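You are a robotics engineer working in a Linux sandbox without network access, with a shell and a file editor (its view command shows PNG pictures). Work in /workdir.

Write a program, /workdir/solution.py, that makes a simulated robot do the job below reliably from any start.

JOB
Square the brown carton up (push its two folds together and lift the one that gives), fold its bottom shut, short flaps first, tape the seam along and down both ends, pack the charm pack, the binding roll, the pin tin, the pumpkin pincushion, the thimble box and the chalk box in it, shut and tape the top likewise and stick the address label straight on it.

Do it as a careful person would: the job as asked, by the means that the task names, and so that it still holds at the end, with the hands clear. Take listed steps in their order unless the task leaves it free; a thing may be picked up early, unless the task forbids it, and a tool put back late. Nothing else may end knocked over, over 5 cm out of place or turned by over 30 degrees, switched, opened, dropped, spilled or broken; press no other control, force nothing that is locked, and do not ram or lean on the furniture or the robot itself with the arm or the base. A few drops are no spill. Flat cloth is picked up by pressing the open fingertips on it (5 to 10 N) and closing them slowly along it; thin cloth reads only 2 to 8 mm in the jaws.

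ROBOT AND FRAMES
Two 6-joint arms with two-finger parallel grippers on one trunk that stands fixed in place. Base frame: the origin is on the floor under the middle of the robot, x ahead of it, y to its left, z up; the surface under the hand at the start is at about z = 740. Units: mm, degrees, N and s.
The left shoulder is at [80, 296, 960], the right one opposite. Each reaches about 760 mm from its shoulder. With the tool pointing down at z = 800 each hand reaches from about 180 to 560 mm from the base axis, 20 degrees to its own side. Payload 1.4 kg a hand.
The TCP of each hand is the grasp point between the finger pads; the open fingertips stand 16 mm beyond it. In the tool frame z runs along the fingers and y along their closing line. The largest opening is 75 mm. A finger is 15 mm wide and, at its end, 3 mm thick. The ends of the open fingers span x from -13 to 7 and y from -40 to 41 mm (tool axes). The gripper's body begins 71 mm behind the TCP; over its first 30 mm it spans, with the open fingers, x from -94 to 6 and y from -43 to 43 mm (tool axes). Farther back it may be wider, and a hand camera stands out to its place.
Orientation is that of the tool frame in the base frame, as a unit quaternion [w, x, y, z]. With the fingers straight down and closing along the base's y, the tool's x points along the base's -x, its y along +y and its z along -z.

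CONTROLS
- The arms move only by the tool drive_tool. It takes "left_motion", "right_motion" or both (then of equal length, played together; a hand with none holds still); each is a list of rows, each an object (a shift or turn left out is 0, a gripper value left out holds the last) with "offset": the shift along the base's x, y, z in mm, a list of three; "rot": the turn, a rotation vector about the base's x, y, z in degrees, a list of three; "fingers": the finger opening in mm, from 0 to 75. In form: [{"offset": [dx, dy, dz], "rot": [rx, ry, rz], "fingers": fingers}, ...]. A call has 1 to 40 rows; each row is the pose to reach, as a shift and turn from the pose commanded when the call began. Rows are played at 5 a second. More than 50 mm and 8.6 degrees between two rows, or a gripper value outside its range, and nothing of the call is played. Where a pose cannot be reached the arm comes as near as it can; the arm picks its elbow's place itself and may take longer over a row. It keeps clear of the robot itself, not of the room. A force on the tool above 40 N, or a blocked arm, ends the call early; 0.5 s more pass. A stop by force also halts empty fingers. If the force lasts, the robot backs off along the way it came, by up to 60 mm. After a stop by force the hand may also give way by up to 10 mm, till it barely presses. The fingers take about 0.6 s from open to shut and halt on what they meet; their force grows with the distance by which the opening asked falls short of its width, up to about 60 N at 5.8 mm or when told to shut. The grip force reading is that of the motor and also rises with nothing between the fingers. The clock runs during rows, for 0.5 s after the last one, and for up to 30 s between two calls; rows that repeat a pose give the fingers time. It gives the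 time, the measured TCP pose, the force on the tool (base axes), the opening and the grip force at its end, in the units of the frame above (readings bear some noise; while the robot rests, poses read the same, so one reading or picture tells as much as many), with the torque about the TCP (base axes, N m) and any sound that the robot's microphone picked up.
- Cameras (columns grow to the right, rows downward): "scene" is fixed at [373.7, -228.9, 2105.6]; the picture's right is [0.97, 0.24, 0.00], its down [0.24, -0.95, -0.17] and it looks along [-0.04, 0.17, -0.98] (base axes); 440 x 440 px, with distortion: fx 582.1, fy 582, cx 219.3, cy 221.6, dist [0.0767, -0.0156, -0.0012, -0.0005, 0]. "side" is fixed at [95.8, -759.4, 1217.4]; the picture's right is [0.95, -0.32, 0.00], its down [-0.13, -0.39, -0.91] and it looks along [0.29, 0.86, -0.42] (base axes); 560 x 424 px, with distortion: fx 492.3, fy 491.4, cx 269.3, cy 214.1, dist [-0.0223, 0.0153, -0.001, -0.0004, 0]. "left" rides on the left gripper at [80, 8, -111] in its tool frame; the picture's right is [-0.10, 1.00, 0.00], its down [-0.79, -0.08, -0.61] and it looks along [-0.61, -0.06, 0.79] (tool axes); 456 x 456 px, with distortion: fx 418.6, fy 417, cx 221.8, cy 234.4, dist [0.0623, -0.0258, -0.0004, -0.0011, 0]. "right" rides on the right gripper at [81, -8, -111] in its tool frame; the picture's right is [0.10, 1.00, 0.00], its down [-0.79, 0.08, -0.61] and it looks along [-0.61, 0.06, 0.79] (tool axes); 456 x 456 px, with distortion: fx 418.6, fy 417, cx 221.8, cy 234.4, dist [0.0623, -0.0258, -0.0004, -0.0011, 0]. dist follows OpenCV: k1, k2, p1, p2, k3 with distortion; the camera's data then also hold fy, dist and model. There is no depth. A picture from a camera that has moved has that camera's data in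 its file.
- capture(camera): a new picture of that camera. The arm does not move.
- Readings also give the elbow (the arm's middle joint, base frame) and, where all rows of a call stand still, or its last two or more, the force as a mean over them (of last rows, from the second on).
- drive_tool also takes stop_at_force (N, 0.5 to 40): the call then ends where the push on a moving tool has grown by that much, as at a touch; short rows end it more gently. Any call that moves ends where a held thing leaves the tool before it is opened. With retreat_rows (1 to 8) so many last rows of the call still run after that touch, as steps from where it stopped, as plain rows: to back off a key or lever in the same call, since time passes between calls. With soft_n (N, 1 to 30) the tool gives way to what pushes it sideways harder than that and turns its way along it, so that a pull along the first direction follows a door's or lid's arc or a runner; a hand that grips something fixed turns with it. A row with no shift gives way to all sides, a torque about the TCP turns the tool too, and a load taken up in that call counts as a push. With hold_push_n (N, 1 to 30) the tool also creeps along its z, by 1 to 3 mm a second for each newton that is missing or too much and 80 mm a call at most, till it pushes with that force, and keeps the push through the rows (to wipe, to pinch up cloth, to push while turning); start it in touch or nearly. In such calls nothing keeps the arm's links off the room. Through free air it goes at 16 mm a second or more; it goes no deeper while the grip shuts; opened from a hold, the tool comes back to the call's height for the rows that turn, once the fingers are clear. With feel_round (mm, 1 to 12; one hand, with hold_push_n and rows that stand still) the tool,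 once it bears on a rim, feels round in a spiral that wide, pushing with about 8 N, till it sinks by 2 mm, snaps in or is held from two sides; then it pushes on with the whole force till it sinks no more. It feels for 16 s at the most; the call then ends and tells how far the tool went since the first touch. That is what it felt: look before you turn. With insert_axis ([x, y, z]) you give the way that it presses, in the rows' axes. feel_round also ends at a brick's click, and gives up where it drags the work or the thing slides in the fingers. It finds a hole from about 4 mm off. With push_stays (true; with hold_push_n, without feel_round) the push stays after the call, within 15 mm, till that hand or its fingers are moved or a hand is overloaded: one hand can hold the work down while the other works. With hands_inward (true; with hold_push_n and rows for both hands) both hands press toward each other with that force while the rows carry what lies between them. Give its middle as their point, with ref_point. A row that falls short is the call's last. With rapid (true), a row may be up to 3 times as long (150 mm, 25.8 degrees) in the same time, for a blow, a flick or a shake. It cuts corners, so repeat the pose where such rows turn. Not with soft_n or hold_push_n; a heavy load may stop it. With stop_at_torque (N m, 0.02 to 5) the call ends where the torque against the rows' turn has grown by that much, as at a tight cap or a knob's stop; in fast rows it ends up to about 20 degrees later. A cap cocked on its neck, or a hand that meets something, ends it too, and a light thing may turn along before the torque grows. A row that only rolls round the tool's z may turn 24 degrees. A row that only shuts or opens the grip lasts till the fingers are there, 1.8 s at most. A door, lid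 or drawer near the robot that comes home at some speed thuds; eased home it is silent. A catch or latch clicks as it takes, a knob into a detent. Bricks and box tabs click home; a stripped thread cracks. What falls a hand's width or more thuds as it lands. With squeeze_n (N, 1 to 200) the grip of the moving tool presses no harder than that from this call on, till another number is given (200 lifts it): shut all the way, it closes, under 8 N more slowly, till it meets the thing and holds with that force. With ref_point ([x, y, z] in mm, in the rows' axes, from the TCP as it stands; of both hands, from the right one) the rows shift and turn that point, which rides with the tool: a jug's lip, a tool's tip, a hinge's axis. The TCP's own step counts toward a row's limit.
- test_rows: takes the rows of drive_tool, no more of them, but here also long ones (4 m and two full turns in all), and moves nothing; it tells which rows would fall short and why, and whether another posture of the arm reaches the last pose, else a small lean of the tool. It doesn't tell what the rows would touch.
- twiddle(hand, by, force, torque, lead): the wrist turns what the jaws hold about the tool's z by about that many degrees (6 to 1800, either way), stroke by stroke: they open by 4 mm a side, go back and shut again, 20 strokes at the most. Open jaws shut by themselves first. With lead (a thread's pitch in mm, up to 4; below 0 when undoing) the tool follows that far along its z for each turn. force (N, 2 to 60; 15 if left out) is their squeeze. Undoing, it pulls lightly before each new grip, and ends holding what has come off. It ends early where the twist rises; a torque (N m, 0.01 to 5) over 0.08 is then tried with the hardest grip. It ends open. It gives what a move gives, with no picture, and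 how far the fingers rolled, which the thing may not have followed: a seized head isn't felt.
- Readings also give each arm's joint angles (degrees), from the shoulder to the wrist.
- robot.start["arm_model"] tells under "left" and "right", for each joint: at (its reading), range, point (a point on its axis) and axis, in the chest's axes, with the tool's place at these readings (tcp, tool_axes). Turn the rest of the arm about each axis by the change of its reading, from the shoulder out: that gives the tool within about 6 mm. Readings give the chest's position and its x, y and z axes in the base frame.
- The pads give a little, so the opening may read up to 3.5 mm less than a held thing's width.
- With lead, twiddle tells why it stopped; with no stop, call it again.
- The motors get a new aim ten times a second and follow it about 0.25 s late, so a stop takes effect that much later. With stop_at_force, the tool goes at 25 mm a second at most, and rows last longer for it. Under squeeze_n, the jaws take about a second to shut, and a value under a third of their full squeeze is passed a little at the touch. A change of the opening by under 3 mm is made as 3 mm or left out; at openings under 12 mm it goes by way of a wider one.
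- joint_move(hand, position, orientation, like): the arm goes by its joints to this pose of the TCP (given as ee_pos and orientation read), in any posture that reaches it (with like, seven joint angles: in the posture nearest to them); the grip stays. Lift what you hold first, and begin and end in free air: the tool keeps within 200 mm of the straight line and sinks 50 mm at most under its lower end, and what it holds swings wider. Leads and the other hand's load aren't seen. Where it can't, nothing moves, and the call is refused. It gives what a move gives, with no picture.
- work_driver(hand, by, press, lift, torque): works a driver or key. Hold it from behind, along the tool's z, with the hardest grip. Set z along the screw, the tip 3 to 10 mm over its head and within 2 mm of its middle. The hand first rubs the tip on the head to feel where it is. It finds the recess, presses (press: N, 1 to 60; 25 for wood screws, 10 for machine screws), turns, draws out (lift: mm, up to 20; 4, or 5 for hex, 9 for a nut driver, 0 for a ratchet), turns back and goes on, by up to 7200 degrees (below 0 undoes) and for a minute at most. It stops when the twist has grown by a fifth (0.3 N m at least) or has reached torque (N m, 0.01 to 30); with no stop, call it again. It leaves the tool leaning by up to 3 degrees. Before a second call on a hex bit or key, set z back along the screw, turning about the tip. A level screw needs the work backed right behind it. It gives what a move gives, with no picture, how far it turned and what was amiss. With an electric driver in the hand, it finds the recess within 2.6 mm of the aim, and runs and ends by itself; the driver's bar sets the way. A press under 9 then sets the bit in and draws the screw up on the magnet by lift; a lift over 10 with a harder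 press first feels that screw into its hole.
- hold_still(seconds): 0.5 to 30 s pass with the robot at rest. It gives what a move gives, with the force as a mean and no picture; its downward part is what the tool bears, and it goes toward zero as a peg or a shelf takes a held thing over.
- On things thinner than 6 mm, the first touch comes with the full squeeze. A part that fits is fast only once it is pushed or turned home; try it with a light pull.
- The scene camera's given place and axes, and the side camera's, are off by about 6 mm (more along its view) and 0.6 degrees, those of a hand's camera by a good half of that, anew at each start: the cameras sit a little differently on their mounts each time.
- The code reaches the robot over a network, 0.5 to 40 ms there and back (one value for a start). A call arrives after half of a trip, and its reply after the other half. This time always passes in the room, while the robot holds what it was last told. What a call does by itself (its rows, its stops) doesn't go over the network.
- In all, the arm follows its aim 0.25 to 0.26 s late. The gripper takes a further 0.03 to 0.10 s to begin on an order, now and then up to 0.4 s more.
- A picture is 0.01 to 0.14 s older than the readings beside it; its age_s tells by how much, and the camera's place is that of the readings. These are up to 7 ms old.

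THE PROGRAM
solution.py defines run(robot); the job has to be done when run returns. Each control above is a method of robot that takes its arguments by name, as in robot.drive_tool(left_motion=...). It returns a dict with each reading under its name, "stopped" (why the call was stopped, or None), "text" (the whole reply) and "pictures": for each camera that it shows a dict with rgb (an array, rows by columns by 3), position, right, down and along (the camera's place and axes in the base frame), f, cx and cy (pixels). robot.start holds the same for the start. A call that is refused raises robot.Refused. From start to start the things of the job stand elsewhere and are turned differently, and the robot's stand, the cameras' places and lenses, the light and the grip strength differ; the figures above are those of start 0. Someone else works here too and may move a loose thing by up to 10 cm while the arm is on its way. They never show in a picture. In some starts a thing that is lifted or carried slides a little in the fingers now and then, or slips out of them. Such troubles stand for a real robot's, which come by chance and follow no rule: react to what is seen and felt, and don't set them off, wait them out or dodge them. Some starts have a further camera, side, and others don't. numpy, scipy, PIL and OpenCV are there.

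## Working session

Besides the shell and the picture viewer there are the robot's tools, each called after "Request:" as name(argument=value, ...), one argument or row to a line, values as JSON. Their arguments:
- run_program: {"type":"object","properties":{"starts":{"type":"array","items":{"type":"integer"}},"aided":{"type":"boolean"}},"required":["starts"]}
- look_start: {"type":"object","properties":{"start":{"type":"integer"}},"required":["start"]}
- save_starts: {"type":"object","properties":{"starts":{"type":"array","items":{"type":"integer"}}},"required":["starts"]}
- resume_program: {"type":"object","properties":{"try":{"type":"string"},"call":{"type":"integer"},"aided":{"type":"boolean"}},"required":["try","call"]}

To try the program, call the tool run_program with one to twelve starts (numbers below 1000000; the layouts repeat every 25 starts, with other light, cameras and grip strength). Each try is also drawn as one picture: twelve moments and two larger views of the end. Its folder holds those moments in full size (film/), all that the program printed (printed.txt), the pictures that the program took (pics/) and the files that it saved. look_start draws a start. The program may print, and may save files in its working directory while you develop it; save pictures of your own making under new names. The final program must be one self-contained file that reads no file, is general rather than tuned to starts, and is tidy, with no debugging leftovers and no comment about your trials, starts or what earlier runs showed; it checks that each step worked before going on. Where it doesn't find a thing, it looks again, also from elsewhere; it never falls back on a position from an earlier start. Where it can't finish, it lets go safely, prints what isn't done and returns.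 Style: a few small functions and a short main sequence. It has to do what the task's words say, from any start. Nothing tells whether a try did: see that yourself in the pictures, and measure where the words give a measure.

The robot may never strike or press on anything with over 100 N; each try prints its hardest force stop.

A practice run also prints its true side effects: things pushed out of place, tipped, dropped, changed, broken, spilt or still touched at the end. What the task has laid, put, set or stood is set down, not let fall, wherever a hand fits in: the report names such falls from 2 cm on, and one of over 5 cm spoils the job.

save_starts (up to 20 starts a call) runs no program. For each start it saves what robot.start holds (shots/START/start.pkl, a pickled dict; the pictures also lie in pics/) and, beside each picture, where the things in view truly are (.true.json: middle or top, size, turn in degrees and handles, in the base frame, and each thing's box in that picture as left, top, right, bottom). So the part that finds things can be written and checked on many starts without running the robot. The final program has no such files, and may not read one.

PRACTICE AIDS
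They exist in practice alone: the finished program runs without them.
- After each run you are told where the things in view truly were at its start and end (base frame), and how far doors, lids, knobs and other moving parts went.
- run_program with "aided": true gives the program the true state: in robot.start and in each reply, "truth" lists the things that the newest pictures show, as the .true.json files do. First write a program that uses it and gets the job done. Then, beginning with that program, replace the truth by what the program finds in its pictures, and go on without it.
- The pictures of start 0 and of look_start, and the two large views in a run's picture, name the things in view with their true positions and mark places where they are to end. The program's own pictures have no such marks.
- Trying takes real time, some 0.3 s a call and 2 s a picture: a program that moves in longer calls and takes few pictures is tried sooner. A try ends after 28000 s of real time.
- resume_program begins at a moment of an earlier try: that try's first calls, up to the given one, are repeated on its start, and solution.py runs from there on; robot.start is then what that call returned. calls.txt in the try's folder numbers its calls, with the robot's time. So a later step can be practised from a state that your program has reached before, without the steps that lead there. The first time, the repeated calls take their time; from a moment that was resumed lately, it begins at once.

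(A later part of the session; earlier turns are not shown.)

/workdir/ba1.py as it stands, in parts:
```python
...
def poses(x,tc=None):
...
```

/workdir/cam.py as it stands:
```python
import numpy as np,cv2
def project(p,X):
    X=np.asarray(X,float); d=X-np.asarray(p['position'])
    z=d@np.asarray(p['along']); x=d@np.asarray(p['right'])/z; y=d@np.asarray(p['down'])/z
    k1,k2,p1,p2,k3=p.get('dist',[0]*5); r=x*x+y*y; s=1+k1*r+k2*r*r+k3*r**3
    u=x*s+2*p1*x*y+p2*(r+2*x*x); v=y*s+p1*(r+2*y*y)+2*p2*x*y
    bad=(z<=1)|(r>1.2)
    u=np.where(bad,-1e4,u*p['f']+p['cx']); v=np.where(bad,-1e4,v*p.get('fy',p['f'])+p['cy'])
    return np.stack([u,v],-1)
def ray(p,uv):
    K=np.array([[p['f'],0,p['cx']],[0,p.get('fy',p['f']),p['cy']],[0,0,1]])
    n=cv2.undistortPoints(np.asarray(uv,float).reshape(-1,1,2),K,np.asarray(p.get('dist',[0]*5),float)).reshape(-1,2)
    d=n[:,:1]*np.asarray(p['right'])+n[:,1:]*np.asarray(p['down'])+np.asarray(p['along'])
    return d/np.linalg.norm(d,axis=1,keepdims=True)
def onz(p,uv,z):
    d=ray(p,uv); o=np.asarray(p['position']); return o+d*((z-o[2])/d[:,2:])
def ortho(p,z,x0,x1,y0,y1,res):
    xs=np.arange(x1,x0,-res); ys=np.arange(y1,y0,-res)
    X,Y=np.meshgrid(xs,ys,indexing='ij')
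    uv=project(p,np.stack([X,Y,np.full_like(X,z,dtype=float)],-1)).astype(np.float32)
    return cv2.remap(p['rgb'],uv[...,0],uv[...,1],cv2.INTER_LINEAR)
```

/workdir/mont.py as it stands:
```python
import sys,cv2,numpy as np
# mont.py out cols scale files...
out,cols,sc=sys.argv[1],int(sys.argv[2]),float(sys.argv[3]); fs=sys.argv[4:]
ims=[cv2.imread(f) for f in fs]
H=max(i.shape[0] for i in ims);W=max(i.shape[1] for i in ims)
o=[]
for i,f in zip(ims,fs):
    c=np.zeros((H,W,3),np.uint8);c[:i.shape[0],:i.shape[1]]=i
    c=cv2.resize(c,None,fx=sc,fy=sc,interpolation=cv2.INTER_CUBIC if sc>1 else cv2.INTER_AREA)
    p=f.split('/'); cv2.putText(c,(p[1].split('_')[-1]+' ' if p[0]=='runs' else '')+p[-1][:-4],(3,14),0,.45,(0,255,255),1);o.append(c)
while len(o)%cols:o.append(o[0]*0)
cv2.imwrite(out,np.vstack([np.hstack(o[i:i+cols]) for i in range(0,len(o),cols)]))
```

View /workdir/v/a.png

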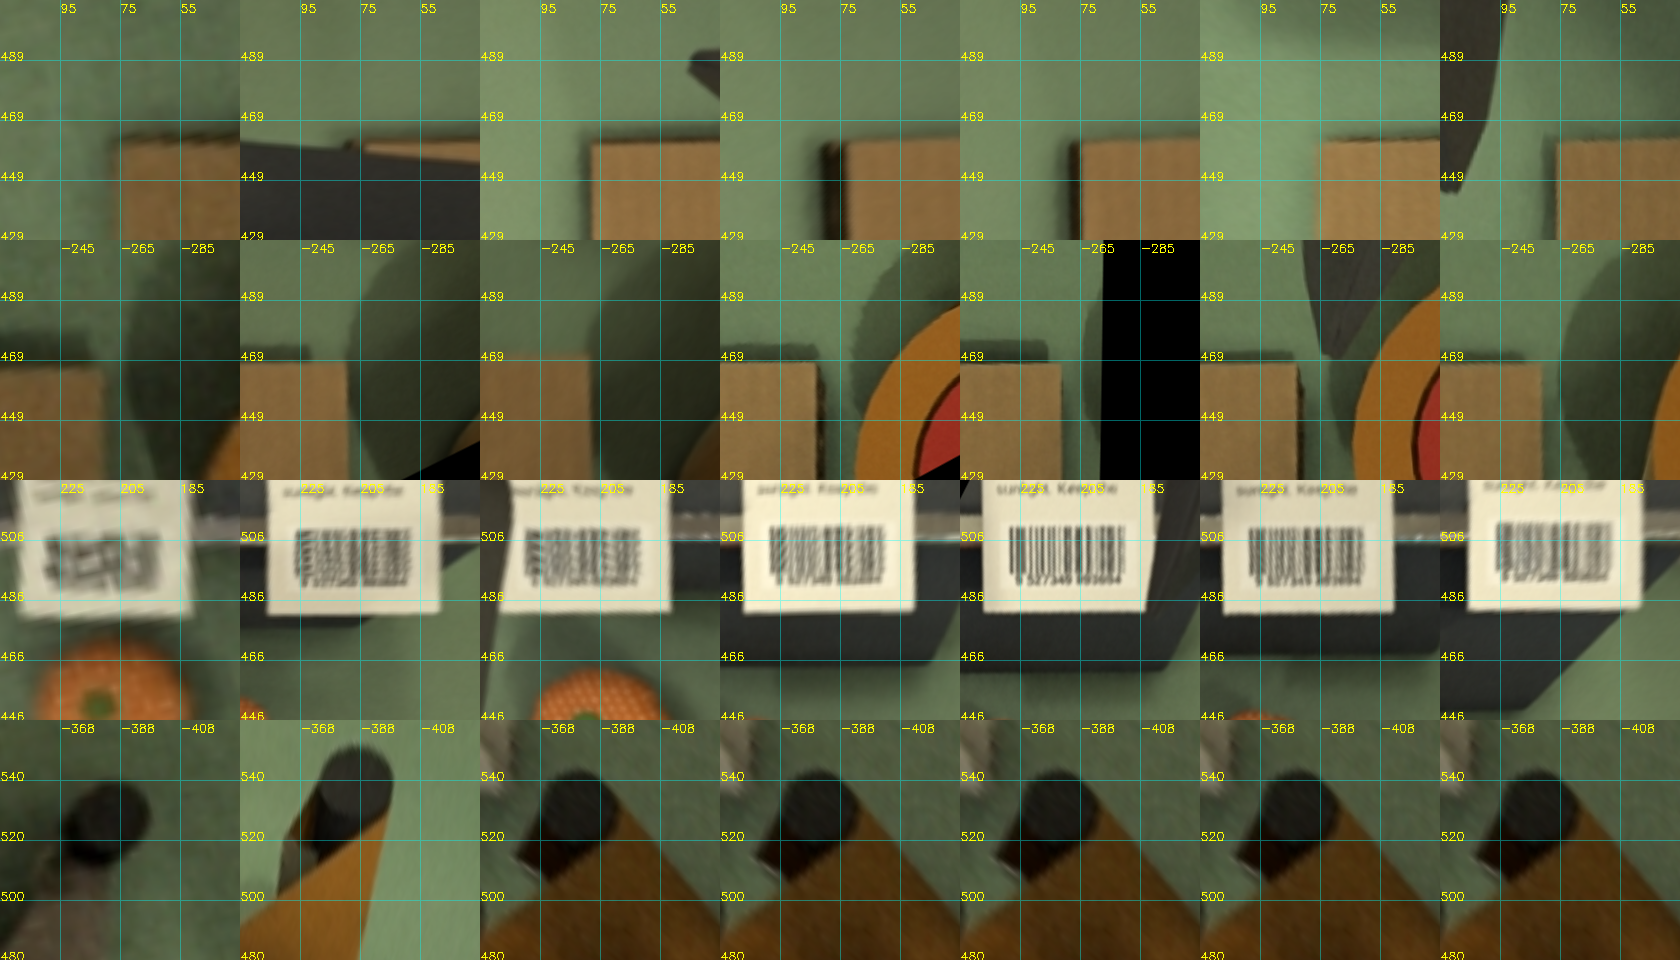

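```bash
cd /workdir
cat > src/base.py <<'E'
import math

import cv2
import numpy as np
from scipy.spatial.transform import Rotation

TABLE = 740.0
X, Y, Z = np.eye(3)
SIDE = {"left": 1.0, "right": -1.0}
LIMITS = np.array([[-148, 173], [-88, 118], [2, 175], [-88, 88], [2, 178], [-118, 118]], float)
SAG = np.array([0, 0.055, 0.07, 0.3, 0.9, 0])  # degrees for each N m at a joint


class Failed(Exception):
    """A step could not be done."""


# ---------------------------------------------------------------- geometry

def vec(*a):
    return np.array(a, float)


def norm(v):
    return float(np.linalg.norm(v))


def unit(v):
    return np.asarray(v, float) / norm(v)


def wrap(deg, period=360.0):
    return (deg + period / 2) % period - period / 2


def cos(deg):
    return np.cos(np.radians(deg))


def sin(deg):
    return np.sin(np.radians(deg))


def heading(v):
    return math.degrees(math.atan2(v[1], v[0]))


def rotmat(v):
    return cv2.Rodrigues(np.radians(np.asarray(v, float)))[0]


def rotvec(R):
    return np.degrees(Rotation.from_matrix(R).as_rotvec())


class Pose:
    """A place and an orientation; pose * pose chains them and pose * points moves points."""

    def __init__(self, p=(0, 0, 0), R=None):
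        self.p = np.array(p, float)
        self.R = np.eye(3) if R is None else R

    def __mul__(self, other):
        if isinstance(other, Pose):
            return Pose(self.p + self.R @ other.p, self.R @ other.R)
        return np.asarray(other, float) @ self.R.T + self.p

    def __add__(self, shift):
        return Pose(self.p + shift, self.R)

    def inv(self):
        return Pose(-self.R.T @ self.p, self.R.T)

    def toward(self, other, share):
        return Pose(self.p + share * (other.p - self.p), rotmat(share * rotvec(other.R @ self.R.T)) @ self.R)

    def gap(self, other):
        """Millimetres and degrees to another pose."""
        return norm(other.p - self.p), norm(rotvec(other.R @ self.R.T))


def axes(along, camera_side):
    """Tool axes with the fingers along one direction and the camera toward another."""
    z = unit(along)
    x = unit(camera_side - z * np.dot(camera_side, z))
    return np.column_stack([x, np.cross(z, x), z])


DOWN = axes(-Z, -X)


# ---------------------------------------------------------------- arm model

def joints(hand, pose):
    """Joint angles for a pose, and by how many degrees they keep inside their ranges."""
    s, R = SIDE[hand], pose.R
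    w = pose.p - 166.3 * R[:, 2] - 44.0 * R[:, 0] - vec(60, 300 * s, 960)
    az = math.atan2(w[1], w[0])
    c, n = math.cos(az), math.sin(az)
    A = np.array([[c, n, 0], [-n, c, 0], [0, 0, 1]]) @ R
    yaw = math.asin(max(-1.0, min(1.0, A[1, 2])))
    pitch = math.atan2(-A[2, 2], A[0, 2])
    roll = math.atan2(A[1, 0], A[1, 1])
    r = math.hypot(w[0], w[1]) - 20 - 74 * math.cos(pitch)
    h = w[2] + 74 * math.sin(pitch)
    reach = math.hypot(r, h)
    d = min(max(reach, 20.0), 516.0)
    shoulder = math.atan2(r, h) - math.acos((264 ** 2 + d * d - 252.24 ** 2) / (528 * d))
    elbow = math.pi - math.acos((264 ** 2 + 252.24 ** 2 - d * d) / (528 * 252.24)) + 0.24017
    q = np.degrees([-s * az, shoulder, elbow, pitch + math.pi / 2 - shoulder - elbow,
                    math.pi / 2 + s * yaw, -s * roll])
    return q, min((q - LIMITS[:, 0]).min(), (LIMITS[:, 1] - q).min(), 515 - reach)


def forward(hand, q):
    """The tool's pose at these joint angles, and each joint's point and axis."""
    s = SIDE[hand]
    links = ((vec(60, 300 * s, 960), -s * Z, q[0]), (20 * X, Y, q[1]), (264 * Z, Y, q[2] - 90),
             (vec(245, 0, 60), Y, q[3]), (74 * X, s * Z, q[4] - 90), (0 * X, -s * X, q[5]))
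    p, R, points, hinges = np.zeros(3), np.eye(3), [], []
    for shift, axis, angle in links:
        p = p + R @ shift
        points.append(p)
        hinges.append(R @ axis)
        R = R @ rotmat(axis * angle)
    tool = Pose(p + R @ vec(166.3, 0, -44), R @ np.column_stack([-Z, Y, X]))
    return tool, np.array(points), np.array(hinges)


def sag(hand, q):
    """How far each joint gives under the arm's own weight."""
    tool, P, A = forward(hand, q)
    centres = np.array([(P[1] + P[2]) / 2, (P[2] + P[3]) / 2, P[4], P[4] + 20 * tool.R[:, 2], P[4] + 80 * tool.R[:, 2]])
    weights = vec(1.3, 0.9, 0.45, 0.35, 0.6) * 9.81e-3
    moments = np.array([weights[max(j - 1, 0):] @ (centres[max(j - 1, 0):] - P[j]) for j in range(6)])
    return SAG * (moments[:, 0] * A[:, 1] - moments[:, 1] * A[:, 0])


class Arm:
    """One arm, with the errors between what its motors read and where it truly is."""

    def __init__(self, name):
        self.name = name
        self.errors = np.zeros(15)  # joint offsets, base shift, camera shift, camera turn

    def true(self, read):
        q = joints(self.name, read)[0]
        return forward(self.name, q + self.errors[:6] + sag(self.name, q))[0] + self.errors[6:9]

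    def angles(self, pose):
        q = joints(self.name, pose + -self.errors[6:9])[0] - self.errors[:6]
        return q - sag(self.name, q)

    def reading(self, pose):
        return forward(self.name, self.angles(pose))[0]

    def margin(self, pose):
        q, room = joints(self.name, pose + -self.errors[6:9])
        q = q - self.errors[:6]
        return min(room, (q - LIMITS[:, 0]).min(), (LIMITS[:, 1] - q).min())

    def update(self, reply):
        w, x, y, z = reply[self.name + "_orientation"]
        self.read = Pose(reply[self.name + "_ee_pos"], Rotation.from_quat([x, y, z, w]).as_matrix())
        self.force = np.array(reply[self.name + "_wrist_force"])
        self.width = reply[self.name + "_gripper_width"]

    @property
    def pose(self):
        return self.true(self.read)

    @property
    def goal(self):
        return self.true(self.aim)


class Rig:
    """The robot, driven in true poses."""

    def __init__(self, robot):
        self.robot = robot
        self.left, self.right = Arm("left"), Arm("right")
        self.arms = {"left": self.left, "right": self.right}
        self.fixed = {name: np.zeros(6) for name in robot.start["pictures"] if name not in SIDE}
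        self.note(robot.start)
        for arm in self.arms.values():
            arm.aim = arm.read

    def note(self, reply):
        self.reply = reply
        for arm in self.arms.values():
            arm.update(reply)

    def play(self, tracks, fingers=None, **options):
        """Plays motor-side poses row by row; tells whether all of them were played."""
        count = len(next(iter(tracks.values())))
        for first in range(0, count, 40):
            motions = {}
            for name, track in tracks.items():
                arm, part = self.arms[name], track[first:first + 40]
                rows = [{"offset": (t.p - arm.aim.p).tolist(), "rot": rotvec(t.R @ arm.aim.R.T).tolist()} for t in part]
                if fingers and name in fingers:
                    rows[0]["fingers"] = float(fingers[name])
                motions[name + "_motion"] = rows
            self.note(self.robot.drive_tool(**motions, **options))
            cut = self.reply["stopped"] or "short" in self.reply["text"]
            for name, track in tracks.items():
                self.arms[name].aim = self.arms[name].read if cut else track[:first + 40][-1]
            if cut:
                return False
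        return True

    def move(self, speed=150, spin=38, fingers=None, rest=1, **goals):
        """Moves the hands in straight lines through their waypoints, in step."""
        ways = {name: goals.pop(name) for name in SIDE if name in goals}
        ways = {name: [self.arms[name].goal] + (w if isinstance(w, list) else [w]) for name, w in ways.items()}
        tracks = {name: [] for name in ways}
        for k in range(1, max(map(len, ways.values()))):
            legs = {name: (w[min(k - 1, len(w) - 1)], w[min(k, len(w) - 1)]) for name, w in ways.items()}
            far, angle = np.max([a.gap(b) for a, b in legs.values()], axis=0)
            rows = max(1, math.ceil(5 * max(far / speed, angle / spin) - 0.01))
            for name, (a, b) in legs.items():
                tracks[name] += [self.arms[name].reading(a.toward(b, (i + 1) / rows)) for i in range(rows)]
        return self.play({name: t + t[-1:] * rest for name, t in tracks.items()}, fingers, **goals)

    def swing(self, fingers=None, speed=220, spin=40, **goals):
        """Moves the hands to their goals by turning each joint evenly."""
        spans = {name: (joints(name, self.arms[name].aim)[0], self.arms[name].angles(g)) for name, g in goals.items()}
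        rows = 2
        while True:
            tracks = {name: [forward(name, q)[0] for q in np.linspace(a, b, rows + 1)] for name, (a, b) in spans.items()}
            far, angle = np.max([a.gap(b) for t in tracks.values() for a, b in zip(t, t[1:])], axis=0)
            haste = 5 * max(far / speed, angle / spin)
            if haste <= 1:
                return self.play({name: t[1:] + t[-1:] for name, t in tracks.items()}, fingers)
            rows = math.ceil(rows * haste)

    def grip(self, rows=2, squeeze=None, **widths):
        options = {} if squeeze is None else {"squeeze_n": squeeze}
        return self.play({name: [self.arms[name].aim] * rows for name in widths}, widths, **options)
E
cat > src/dev.py <<'E'

import pickle
np.set_printoptions(precision=1, suppress=True, linewidth=200)
_LOG = open('log.txt', 'w') if __name__ != 'x' else None
def log(*a):
    print(*a, file=_LOG, flush=True)
def tape_up(robot):
    orig = robot.drive_tool
    class P:
        n = 0
        def __getattr__(s, k):
            f = getattr(robot, k)
            if k in ('start', 'Refused'): return f
            def call(**kw):
                r = f(**kw); P.n += 1
                odd = [l for l in r['text'].split('\n') if not l.startswith(('t:', 'left_', 'right_', 'chest', 'left joints', 'right joints', 'taken', 'truth'))]
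                if odd or r['stopped']: log('  #%d' % P.n, k, r['stopped'], odd)
                return r
            return call
    return P()
def dev0(robot):
    g = Rig(tape_up(robot))
    g.fixed = {'scene': vec(1.98+3,.21-2.5,-.03,-.13,-.37,.07), 'side': vec(-1.74+3,-.21-2.5,-1.1,-.02,.3,.17)}
    g.left.errors = vec(-.34,.5,.42,2.96,-.21,1.16, 13.15+3,4.59-2.5,8.8, 1.55,.39,-3.66,.01,-.08,0)
    g.right.errors = vec(-.64,.2,-.5,-3.4,-3.81,-.8, -17.5+1.5,-4.29-2.5,9, -7.3,4.06,1.,.14,.16,-.17)
    g.T = {}; g.pics = []
    return g
SHORT = {'brown carton': 'box'}
def snap(g, *cams, tag='', show=('brown carton',)):
    seen = {}
    for c in cams:
        r = g.robot.capture(camera=c)
        p = dict(r['pictures'][c]); p['name'] = c
        cam = Pose(p['position'], np.column_stack([p['right'], p['down'], p['along']]))
        if c in SIDE:
            a = g.arms[c]; rel = a.read.inv() * cam
            cam = a.pose * Pose(rel.p + a.errors[9:12], rotmat(a.errors[12:]) @ rel.R); p['tcp'] = (a.pose.p, a.pose.R)
        else: cam = Pose(cam.p + g.fixed[c][:3], rotmat(g.fixed[c][3:]) @ cam.R)
        p['position'] = cam.p; p['right'], p['down'], p['along'] = cam.R.T
        g.pics.append(p)
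        seen.update({t['name']: t for t in r.get('truth', [])})
    pickle.dump(g.pics, open('pics.pkl', 'wb'))
    state(g, tag, seen, show)
def state(g, tag='', seen=None, show=('brown carton',)):
    seen = seen or {t['name']: t for t in g.reply.get('truth', [])}
    g.T.update(seen)
    o = []
    for n, t in sorted(seen.items()):
        if 'now' in t: o.append(''.join(w[0] for w in n.split()[2:]).upper().replace('F', 'f', 0)[:2] + '=%d' % t['now'])
        elif n in show: o.append('%s%s y%d t%d' % (n.split()[-1], np.array(t['centre'], int), t['yaw'], t['tilt']))
    a = ' | '.join('%s %s e%s F%s w%.0f' % (h[0], np.round(m.pose.p).astype(int), np.round(m.pose.p - m.goal.p).astype(int), np.round(m.force).astype(int), m.width) for h, m in g.arms.items())
    log('#%d' % type(g.robot).n, tag, a, '\n      ', ' '.join(o))
E
cat > mk <<'E'
#!/bin/bash
cd /workdir
cat src/base.py src/dev.py "$@" > solution.py && python3 -m py_compile solution.py
E
chmod +x mk; mkdir -p exp; cat > exp/sq.py <<'E'

def run(robot):
    g = dev0(robot)
    RL = axes(vec(0,-.15,-1), -Y); RR = axes(-Z, Y)
    tip = vec(7, 0, 16)
    def at(p, R): return Pose(p - R @ tip, R)
    x = 335
    g.swing(left=at(vec(x, 90, 880), RL), right=at(vec(x, -276, 880), RR), fingers=dict(left=60, right=40))
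    g.move(left=at(vec(x, 90, 742), RL), right=at(vec(x, -276, 742), RR), speed=80)
    snap(g, 'side', 'left', 'right', tag='down')
    for d in (0, 5, 10):
        g.move(left=at(vec(x, 76 - d, 741), RL), right=at(vec(x, -266 + d, 741), RR), speed=30); state(g, 'push%d' % d)
    snap(g, 'side', 'left', 'right', tag='down')
    for a in (6, 10, 20, 30, 45, 60, 75, 90):
        g.move(right=at(vec(x, -125 - 140 * cos(a) + 9, 736 + 140 * sin(a)), RR), speed=40); state(g, 'a%d' % a)
        if a in (20, 60, 90): snap(g, 'right', 'side')
E
./mk exp/sq.py; cat > show <<'E'
#!/bin/bash
# show [cols] [scale] [glob]: log and pictures of the newest run
cd /workdir; R=$(ls -dt runs/*/ | head -1); echo $R; cat $R/log.txt
F=$(ls ${R}pics/${3:-*}.png 2>/dev/null | grep -v '/000_'); [ -n "$F" ] && python3 mont.py v/a.png ${1:-4} ${2:-0.7} $F
E
chmod +x show
```

```text
(no output)
```

Request:
run_program(
  starts=[0],
  aided=true,
)

```text
start 0: the program ran to its end; ended at 21 s after 25 calls; force stops 0; side effects: order carton left is still touched; order carton back is still touched; picture: runs/005_start0/film.png
truly, at the start (base frame, mm): brown carton middle [348.0, -25.0, 742.0], turned -90.0 degrees; charm pack middle [253.0, 155.0, 752.0], turned -90.0 degrees; brown carton inside top [303.0, -25.0, 813.0], turned -90.0 degrees; binding roll middle [266.0, 282.0, 759.0], turned 173.0 degrees; pin tin middle [343.0, 155.0, 750.0], turned -90.0 degrees; pumpkin pincushion middle [458.0, 222.0, 756.0], turned -61.0 degrees; thimble box middle [541.0, 300.0, 756.0], turned -100.0 degrees; chalk box middle [433.0, 312.0, 750.0], turned -172.0 degrees; address label middle [531.0, 205.0, 815.0], turned -90.0 degrees; brown carton left bottom flap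 middle [266.0, 5.0, 748.0], turned to 0.0 degrees (shut 90.0, open 0.0); brown carton front bottom flap middle [262.0, -25.0, 742.0], turned to 0.0 degrees (shut 90.0, open 0.0); brown carton left wall middle [348.0, 5.0, 748.0], turned to 2.0 degrees (shut 90.0, open 0.0); brown carton back bottom flap middle [262.0, -165.0, 751.0], turned to 0.0 degrees (shut 90.0, open 0.0); brown carton left top flap middle [430.0, 5.0, 748.0], turned to 0.0 degrees (shut 90.0, open 0.0); brown carton back wall middle [348.0, -165.0, 751.0], turned to 178.0 degrees (shut 90.0, open 0.0); brown carton front top flap middle [434.0, -25.0, 742.0], turned to 0.0 degrees (shut 90.0, open 0.0)
truly, at the end (base frame, mm): brown carton middle [339.0, -4.0, 777.0], turned -94.0 degrees; charm pack middle [253.0, 155.0, 752.0], turned -90.0 degrees; brown carton inside top [296.0, 24.0, 844.0], turned -94.0 degrees; binding roll middle [266.0, 282.0, 759.0], turned 173.0 degrees; pin tin middle [343.0, 155.0, 750.0], turned -90.0 degrees; pumpkin pincushion middle [458.0, 222.0, 756.0], turned -61.0 degrees; thimble box middle [541.0, 300.0, 756.0], turned -100.0 degrees; chalk box middle [433.0, 312.0, 750.0], turned -172.0 degrees; address label middle [531.0, 205.0, 815.0], turned -90.0 degrees; brown carton left wall middle [341.0, 26.0, 772.0], turned to 2.1 degrees (shut 90.0, open 0.0); brown carton right wall middle [329.0, -162.0, 839.0], turned to 2.1 degrees (shut 90.0, open 0.0); brown carton back wall middle [331.0, -132.0, 834.0], turned to 177.9 degrees (shut 90.0, open 0.0); brown carton right bottom flap middle [247.0, -157.0, 838.0], turned to -0.0 degrees (shut 90.0, open 0.0); brown carton left bottom flap middle [259.0, 31.0, 772.0], turned to 0.0 degrees (shut 90.0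, open 0.0); brown carton left top flap middle [423.0, 21.0, 773.0], turned to 0.0 degrees (shut 90.0, open 0.0); brown carton right top flap middle [411.0, -167.0, 839.0], turned to 0.0 degrees (shut 90.0, open 0.0)
truly, parts that move: brown carton left bottom flap turns from 90 (shut) to 0 (open) degrees: 0 at the start, 0 to 0 on the way, 0 at the end; brown carton front bottom flap turns from 90 (shut) to 0 (open) degrees: 0 at the start, 0 to 0 on the way, 0 at the end; brown carton left wall turns from 90 (shut) to 0 (open) degrees: 2 at the start, 2 to 2.1 on the way, 2.1 at the end; brown carton back bottom flap turns from 90 (shut) to 0 (open) degrees: 0 at the start, 0 to 0 on the way, 0 at the end; brown carton left top flap turns from 90 (shut) to 0 (open) degrees: 0 at the start, 0 to 0 on the way, 0 at the end; brown carton back wall turns from 90 (shut) to 0 (open) degrees: 178 at the start, 177.9 to 178 on the way, 177.9 at the end; brown carton front top flap turns from 90 (shut) to 0 (open) degrees: 0 at the start, 0 to 0 on the way, 0 at the end; brown carton right wall turns from 90 (shut) to 0 (open) degrees: 2 at the start, 2 to 2.1 on the way, 2.1 at the end
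```

```bash
cd /workdir && ./show
```

```text
runs/005_start0/
#5 down l [337  99 761] e[2 0 5] F[0 1 5] w60 | r [ 339 -282  764] e[4 1 6] F[0 0 4] w40 
       carton[348 -25 742] y-90 t0 BW=178 LB=0 LT=0 LW=2 RB=0 RW=2
  #6 drive_tool None ['left hand out of reach, approached as far as the arm can: row 3 (row 3: joint 6 at its end (1 is at the shoulder); short by 6.0 mm and 0.0 degrees)']
#6 push0 l [336  97 761] e[0 0 0] F[0 4 8] w60 | r [ 338 -277  761] e[0 0 0] F[ 1 -2  6] w40 
       carton[348 -25 742] y-90 t0 BW=178 LB=0 LT=0 LW=2 RB=0 RW=2
  #7 drive_tool None ['left hand out of reach, approached as far as the arm can: row 2 (row 2: joint 6 at its end (1 is at the shoulder); short by 8.0 mm and 0.0 degrees)']
#7 push5 l [336  97 760] e[0 0 0] F[ 0  6 10] w60 | r [ 338 -276  761] e[0 0 0] F[ 0 -4  8] w40 
       carton[348 -25 742] y-90 t0 BW=178 LB=0 LT=0 LW=2 RB=0 RW=2
  #8 drive_tool None ['left hand out of reach, approached as far as the arm can: row 2 (row 2: joint 6 at its end (1 is at the shoulder); short by 8.0 mm and 1.0 degrees)']
#8 push10 l [336  97 760] e[0 0 0] F[-1  7 11] w60 | r [ 338 -275  761] e[0 0 0] F[ 1 -6 10] w40 
       carton[348 -25 742] y-90 t0 BW=178 LB=0 LT=0 LW=2 RB=0 RW=2
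#11 down l [336  97 760] e[0 0 0] F[-1  7 11] w60 | r [ 338 -275  761] e[0 0 0] F[ 1 -6 10] w40 
       carton[348 -25 742] y-90 t0 BW=178 LB=0 LT=0 LW=2 RB=0 RW=2
#12 a6 l [337  96 760] e[ 1 -1  0] F[ 0  8 10] w60 | r [ 334 -257  761] e[-1  6 -6] F[ 0 -4  5] w40 
       carton[348 -11 743] y-91 t1 BW=178 LB=0 LT=0 LW=2 RB=0 RW=2
#13 a10 l [338  94 760] e[ 2 -3  0] F[-1  5  9] w60 | r [ 330 -258  763] e[ -5   3 -13] F[ 1 -5 -1] w40 
       carton[344 -13 742] y-91 t0 BW=178 LB=0 LT=0 LW=2 RB=0 RW=2
#14 a20 l [338  94 760] e[ 2 -3  0] F[-1  7 11] w60 | r [ 329 -257  786] e[ -6  -3 -14] F[ 0 -5  0] w40 
       carton[343 -13 749] y-91 t4 BB=0 BW=178 LB=0 LT=0 LW=2 RB=0 RW=2
#16  l [338  94 760] e[ 2 -3  0] F[-1  7 11] w60 | r [ 329 -257  786] e[ -6  -3 -14] F[ 0 -5  0] w40 
       carton[343 -13 749] y-91 t4 BB=0 BW=178 LB=0 LT=0 LW=2 RB=0 RT=0 RW=2
#17 a30 l [338  94 760] e[ 2 -3  0] F[-2  7 10] w60 | r [ 329 -254  806] e[ -6 -10 -16] F[ 1 -7  0] w40 
       carton[343 -13 755] y-91 t7 BW=178 LB=0 LT=0 LW=2 RB=0 RT=0 RW=2
#18 a45 l [338  94 760] e[ 2 -3  0] F[-1  6 10] w60 | r [ 327 -248  835] e[ -8 -26 -16] F[  0 -11   2] w40 
       carton[343 -12 763] y-91 t12 BW=178 LB=0 LT=0 LW=2 RB=0 RT=0 RW=2
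#19 a60 l [338  94 760] e[ 2 -3  0] F[ 0  7 10] w60 | r [ 324 -241  857] e[-11 -48 -16] F[  1 -16   4] w40 
       carton[342 -11 769] y-92 t16 BW=178 LB=0 LT=0 LW=2 RB=0 RT=0 RW=2
#21  l [338  94 760] e[ 2 -3  0] F[ 0  7 10] w60 | r [ 324 -241  857] e[-11 -48 -16] F[  1 -16   4] w40 
       carton[342 -11 769] y-92 t16 BW=178 LB=0 LT=0 LW=2 RB=0 RT=0 RW=2
#22 a75 l [338  95 760] e[ 2 -1  0] F[-1  7 11] w60 | r [ 321 -231  875] e[-13 -72 -12] F[  0 -19   6] w40 
       carton[341  -8 775] y-92 t19 BW=178 LB=0 LT=0 LW=2 RB=0 RT=0 RW=2
#23 a90 l [338  99 760] e[2 3 0] F[ 0  9 14] w60 | r [ 315 -222  883] e[-20 -99  -9] F[ -1 -25   9] w40 
       carton[339  -4 777] y-94 t20 BW=177 LB=0 LT=0 LW=2 RB=0 RT=0 RW=2
#25  l [338  99 760] e[2 3 0] F[ 0  9 14] w60 | r [ 315 -222  883] e[-20 -99  -9] F[ -1 -25   9] w40 
       carton[339  -4 777] y-94 t20 BW=177 LB=0 LT=0 LW=2 RB=0 RT=0 RW=2
```

View /workdir/v/a.png

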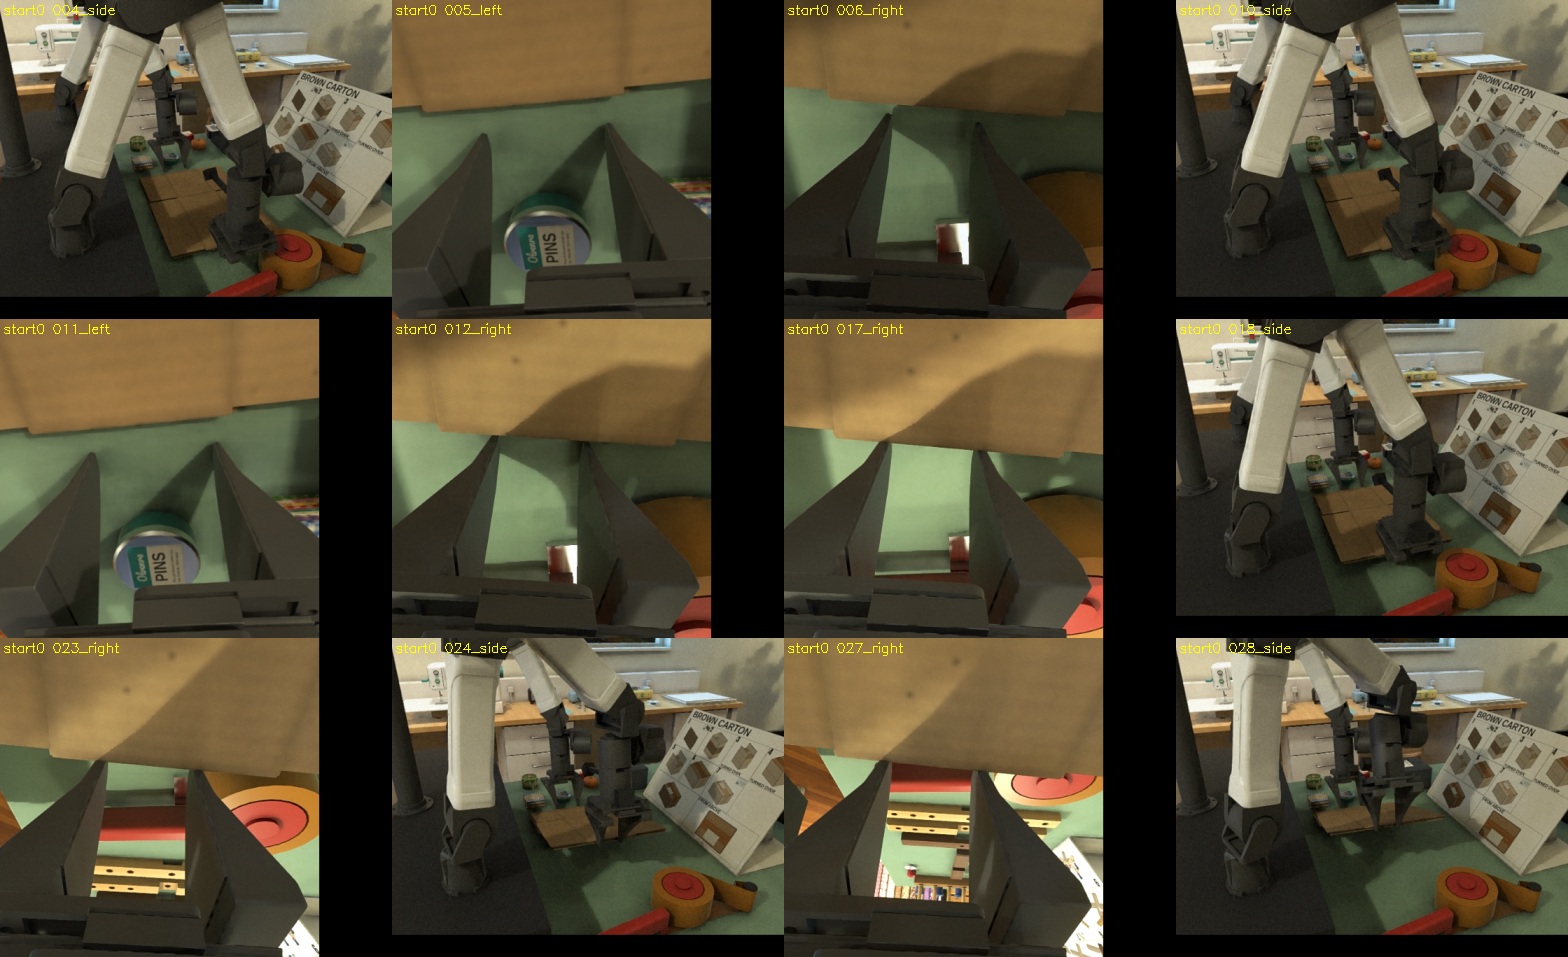

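```bash
cd /workdir && cat > exp/sq.py <<'E'

def run(robot):
    g = dev0(robot)
    RL = axes(vec(0,-.0,-1), Y); RR = axes(-Z, Y)
    def atl(p): return Pose(p - RL @ vec(-13,0,16), RL)
    def at(p): return Pose(p - RR @ vec(7,0,16), RR)
    x = 340
    g.swing(left=atl(vec(x, 90, 880)), right=at(vec(x, -276, 880)), fingers=dict(left=50, right=40))
    g.move(left=atl(vec(x, 90, 742)), right=at(vec(x, -276, 745)), speed=80)
    for d in (0, 20, 40, 60, 80, 100, 120):
        g.move(left=atl(vec(x, 76 - d*.6, 740)), right=at(vec(x, -266 + d, 744)), speed=30); state(g, 'push%d' % d)
    snap(g, 'side', 'left', 'right', tag='down')
    for z in (755, 770, 790):
        g.move(right=at(vec(x, -266 + d, z)), speed=30); state(g, 'z%d' % z)
    snap(g, 'side', 'left', 'right', tag='down')
E
./mk exp/sq.py
```

```text
(no output)
```

Request:
run_program(
  starts=[0],
  aided=true,
)

```text
start 0: the program ran to its end; ended at 19 s after 18 calls; force stops 0; side effects: order carton left is still touched; order carton back is still touched; picture: runs/006_start0/film.png
truly, at the start (base frame, mm): brown carton middle [348.0, -25.0, 742.0], turned -90.0 degrees; charm pack middle [253.0, 155.0, 752.0], turned -90.0 degrees; brown carton inside top [303.0, -25.0, 813.0], turned -90.0 degrees; binding roll middle [266.0, 282.0, 759.0], turned 173.0 degrees; pin tin middle [343.0, 155.0, 750.0], turned -90.0 degrees; pumpkin pincushion middle [458.0, 222.0, 756.0], turned -61.0 degrees; thimble box middle [541.0, 300.0, 756.0], turned -100.0 degrees; chalk box middle [433.0, 312.0, 750.0], turned -172.0 degrees; address label middle [531.0, 205.0, 815.0], turned -90.0 degrees; brown carton left bottom flap middle [266.0, 5.0, 748.0], turned to 0.0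 degrees (shut 90.0, open 0.0); brown carton front bottom flap middle [262.0, -25.0, 742.0], turned to 0.0 degrees (shut 90.0, open 0.0); brown carton left wall middle [348.0, 5.0, 748.0], turned to 2.0 degrees (shut 90.0, open 0.0); brown carton back bottom flap middle [262.0, -165.0, 751.0], turned to 0.0 degrees (shut 90.0, open 0.0); brown carton left top flap middle [430.0, 5.0, 748.0], turned to 0.0 degrees (shut 90.0, open 0.0); brown carton back wall middle [348.0, -165.0, 751.0], turned to 178.0 degrees (shut 90.0, open 0.0); brown carton front top flap middle [434.0, -25.0, 742.0], turned to 0.0 degrees (shut 90.0, open 0.0)
truly, at the end (base frame, mm): brown carton middle [338.0, 9.0, 743.0], turned -91.0 degrees; charm pack middle [253.0, 155.0, 752.0], turned -90.0 degrees; brown carton inside top [293.0, 9.0, 815.0], turned -91.0 degrees; binding roll middle [266.0, 282.0, 759.0], turned 173.0 degrees; pin tin middle [343.0, 155.0, 750.0], turned -90.0 degrees; pumpkin pincushion middle [458.0, 222.0, 756.0], turned -61.0 degrees; thimble box middle [541.0, 300.0, 756.0], turned -100.0 degrees; chalk box middle [433.0, 312.0, 750.0], turned -172.0 degrees; address label middle [531.0, 205.0, 815.0], turned -90.0 degrees; brown carton left wall middle [339.0, 39.0, 750.0], turned to 2.0 degrees (shut 90.0, open 0.0); brown carton right wall middle [335.0, -162.0, 744.0], turned to 2.0 degrees (shut 90.0, open 0.0); brown carton left bottom flap middle [256.0, 40.0, 749.0], turned to 0.0 degrees (shut 90.0, open 0.0); brown carton back wall middle [335.0, -131.0, 751.0], turned to 178.0 degrees (shut 90.0, open 0.0); brown carton right bottom flap middle [253.0, -160.0, 744.0], turned to 0.0 degrees (shut 90.0, open 0.0); brown carton right top flap middle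 [417.0, -163.0, 744.0], turned to -0.0 degrees (shut 90.0, open 0.0); brown carton left top flap middle [421.0, 37.0, 750.0], turned to 0.0 degrees (shut 90.0, open 0.0)
truly, parts that move: brown carton left bottom flap turns from 90 (shut) to 0 (open) degrees: 0 at the start, 0 to 0 on the way, 0 at the end; brown carton front bottom flap turns from 90 (shut) to 0 (open) degrees: 0 at the start, 0 to 0 on the way, -0 at the end; brown carton left wall turns from 90 (shut) to 0 (open) degrees: 2 at the start, 2 to 2 on the way, 2 at the end; brown carton back bottom flap turns from 90 (shut) to 0 (open) degrees: 0 at the start, 0 to 0 on the way, 0 at the end; brown carton left top flap turns from 90 (shut) to 0 (open) degrees: 0 at the start, 0 to 0 on the way, 0 at the end; brown carton back wall turns from 90 (shut) to 0 (open) degrees: 178 at the start, 178 to 178 on the way, 178 at the end; brown carton front top flap turns from 90 (shut) to 0 (open) degrees: 0 at the start, 0 to 0 on the way, 0 at the end; brown carton right wall turns from 90 (shut) to 0 (open) degrees: 2 at the start, 2 to 2 on the way, 2 at the end
```

```bash
cd /workdir && ./show 3 .9
```

```text
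runs/006_start0/
#3 push0 l [340  98 760] e[0 9 4] F[0 3 3] w50 | r [ 341 -272  764] e[1 1 4] F[0 1 3] w40 
       carton[348 -25 742] y-90 t0 BW=178 LB=0 LT=0 LW=2 RB=0 RW=2
#4 push20 l [338  95 760] e[-2 18  4] F[1 4 2] w50 | r [ 341 -262  761] e[ 1 -9  1] F[ 1 -4  5] w40 
       carton[349 -16 742] y-90 t0 BW=178 LB=0 LT=0 LW=2 RB=0 RW=2
#5 push40 l [336  95 761] e[-4 30  5] F[0 6 1] w50 | r [ 343 -259  762] e[  3 -26   2] F[ 2 -8  5] w40 
       carton[348 -15 742] y-90 t0 BW=178 LB=0 LT=0 LW=2 RB=0 RW=2
#6 push60 l [334  95 762] e[-5 42  6] F[0 8 3] w50 | r [ 342 -256  762] e[  3 -43   2] F[ -1 -12   7] w40 
       carton[346 -12 742] y-89 t0 BW=178 LB=0 LT=0 LW=2 RB=0 RW=2
#7 push80 l [332 100 766] e[-8 58 10] F[ 0 10  3] w50 | r [ 340 -245  762] e[  0 -52   2] F[ -1 -14  10] w40 
       carton[345  -2 742] y-90 t0 BW=178 FB=0 LB=0 LT=0 LW=2 RB=0 RW=2
#8 push100 l [331 102 767] e[-9 73 11] F[ 0 13  3] w50 | r [ 338 -239  762] e[ -2 -66   2] F[  0 -16  11] w40 
       carton[343   3 743] y-90 t1 BW=178 FB=0 LB=0 LT=0 LW=2 RB=0 RW=2
#9 push120 l [327 102 769] e[-13  85  13] F[ 0 15  2] w50 | r [ 337 -236  762] e[ -3 -83   2] F[  1 -21   9] w40 
       carton[341   5 743] y-89 t1 BW=178 FB=0 LB=0 LT=0 LW=2 RB=0 RW=2
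#12 down l [327 102 769] e[-13  85  13] F[ 0 15  2] w50 | r [ 337 -236  762] e[ -3 -83   2] F[  1 -21   9] w40 
       carton[341   5 743] y-89 t1 BW=178 LB=0 LT=0 LW=2 RB=0 RT=0 RW=2
#13 z755 l [328 104 769] e[-12  87  13] F[ 2 15 -1] w50 | r [ 328 -232  762] e[-12 -79  -9] F[  1 -16   2] w40 
       carton[338   9 743] y-91 t0 BW=178 LB=0 LT=0 LW=2 RB=0 RT=0 RW=2
  #14 drive_tool None ['right hand out of reach, approached as far as the arm can: row 1 (row 1: the arm would meet the other arm; short by 4.0 mm and 0.0 degrees)']
#14 z770 l [327 104 769] e[-13  87  13] F[ 1 16  1] w50 | r [ 328 -232  762] e[0 0 0] F[  1 -17   3] w40 
       carton[338   9 743] y-91 t0 BW=178 LB=0 LT=0 LW=2 RB=0 RT=0 RW=2
  #15 drive_tool None ['right hand out of reach, approached as far as the arm can: row 1 (row 1: the arm would meet the other arm; short by 5.0 mm and 1.0 degrees)']
#15 z790 l [327 104 769] e[-13  87  13] F[ 1 15  1] w50 | r [ 328 -232  762] e[0 0 0] F[  1 -16   2] w40 
       carton[338   9 743] y-91 t0 BW=178 LB=0 LT=0 LW=2 RB=0 RT=0 RW=2
#18 down l [327 104 769] e[-13  87  13] F[ 1 15  1] w50 | r [ 328 -232  762] e[0 0 0] F[  1 -16   2] w40 
       carton[338   9 743] y-91 t0 BW=178 LB=0 LT=0 LW=2 RB=0 RT=0 RW=2
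```

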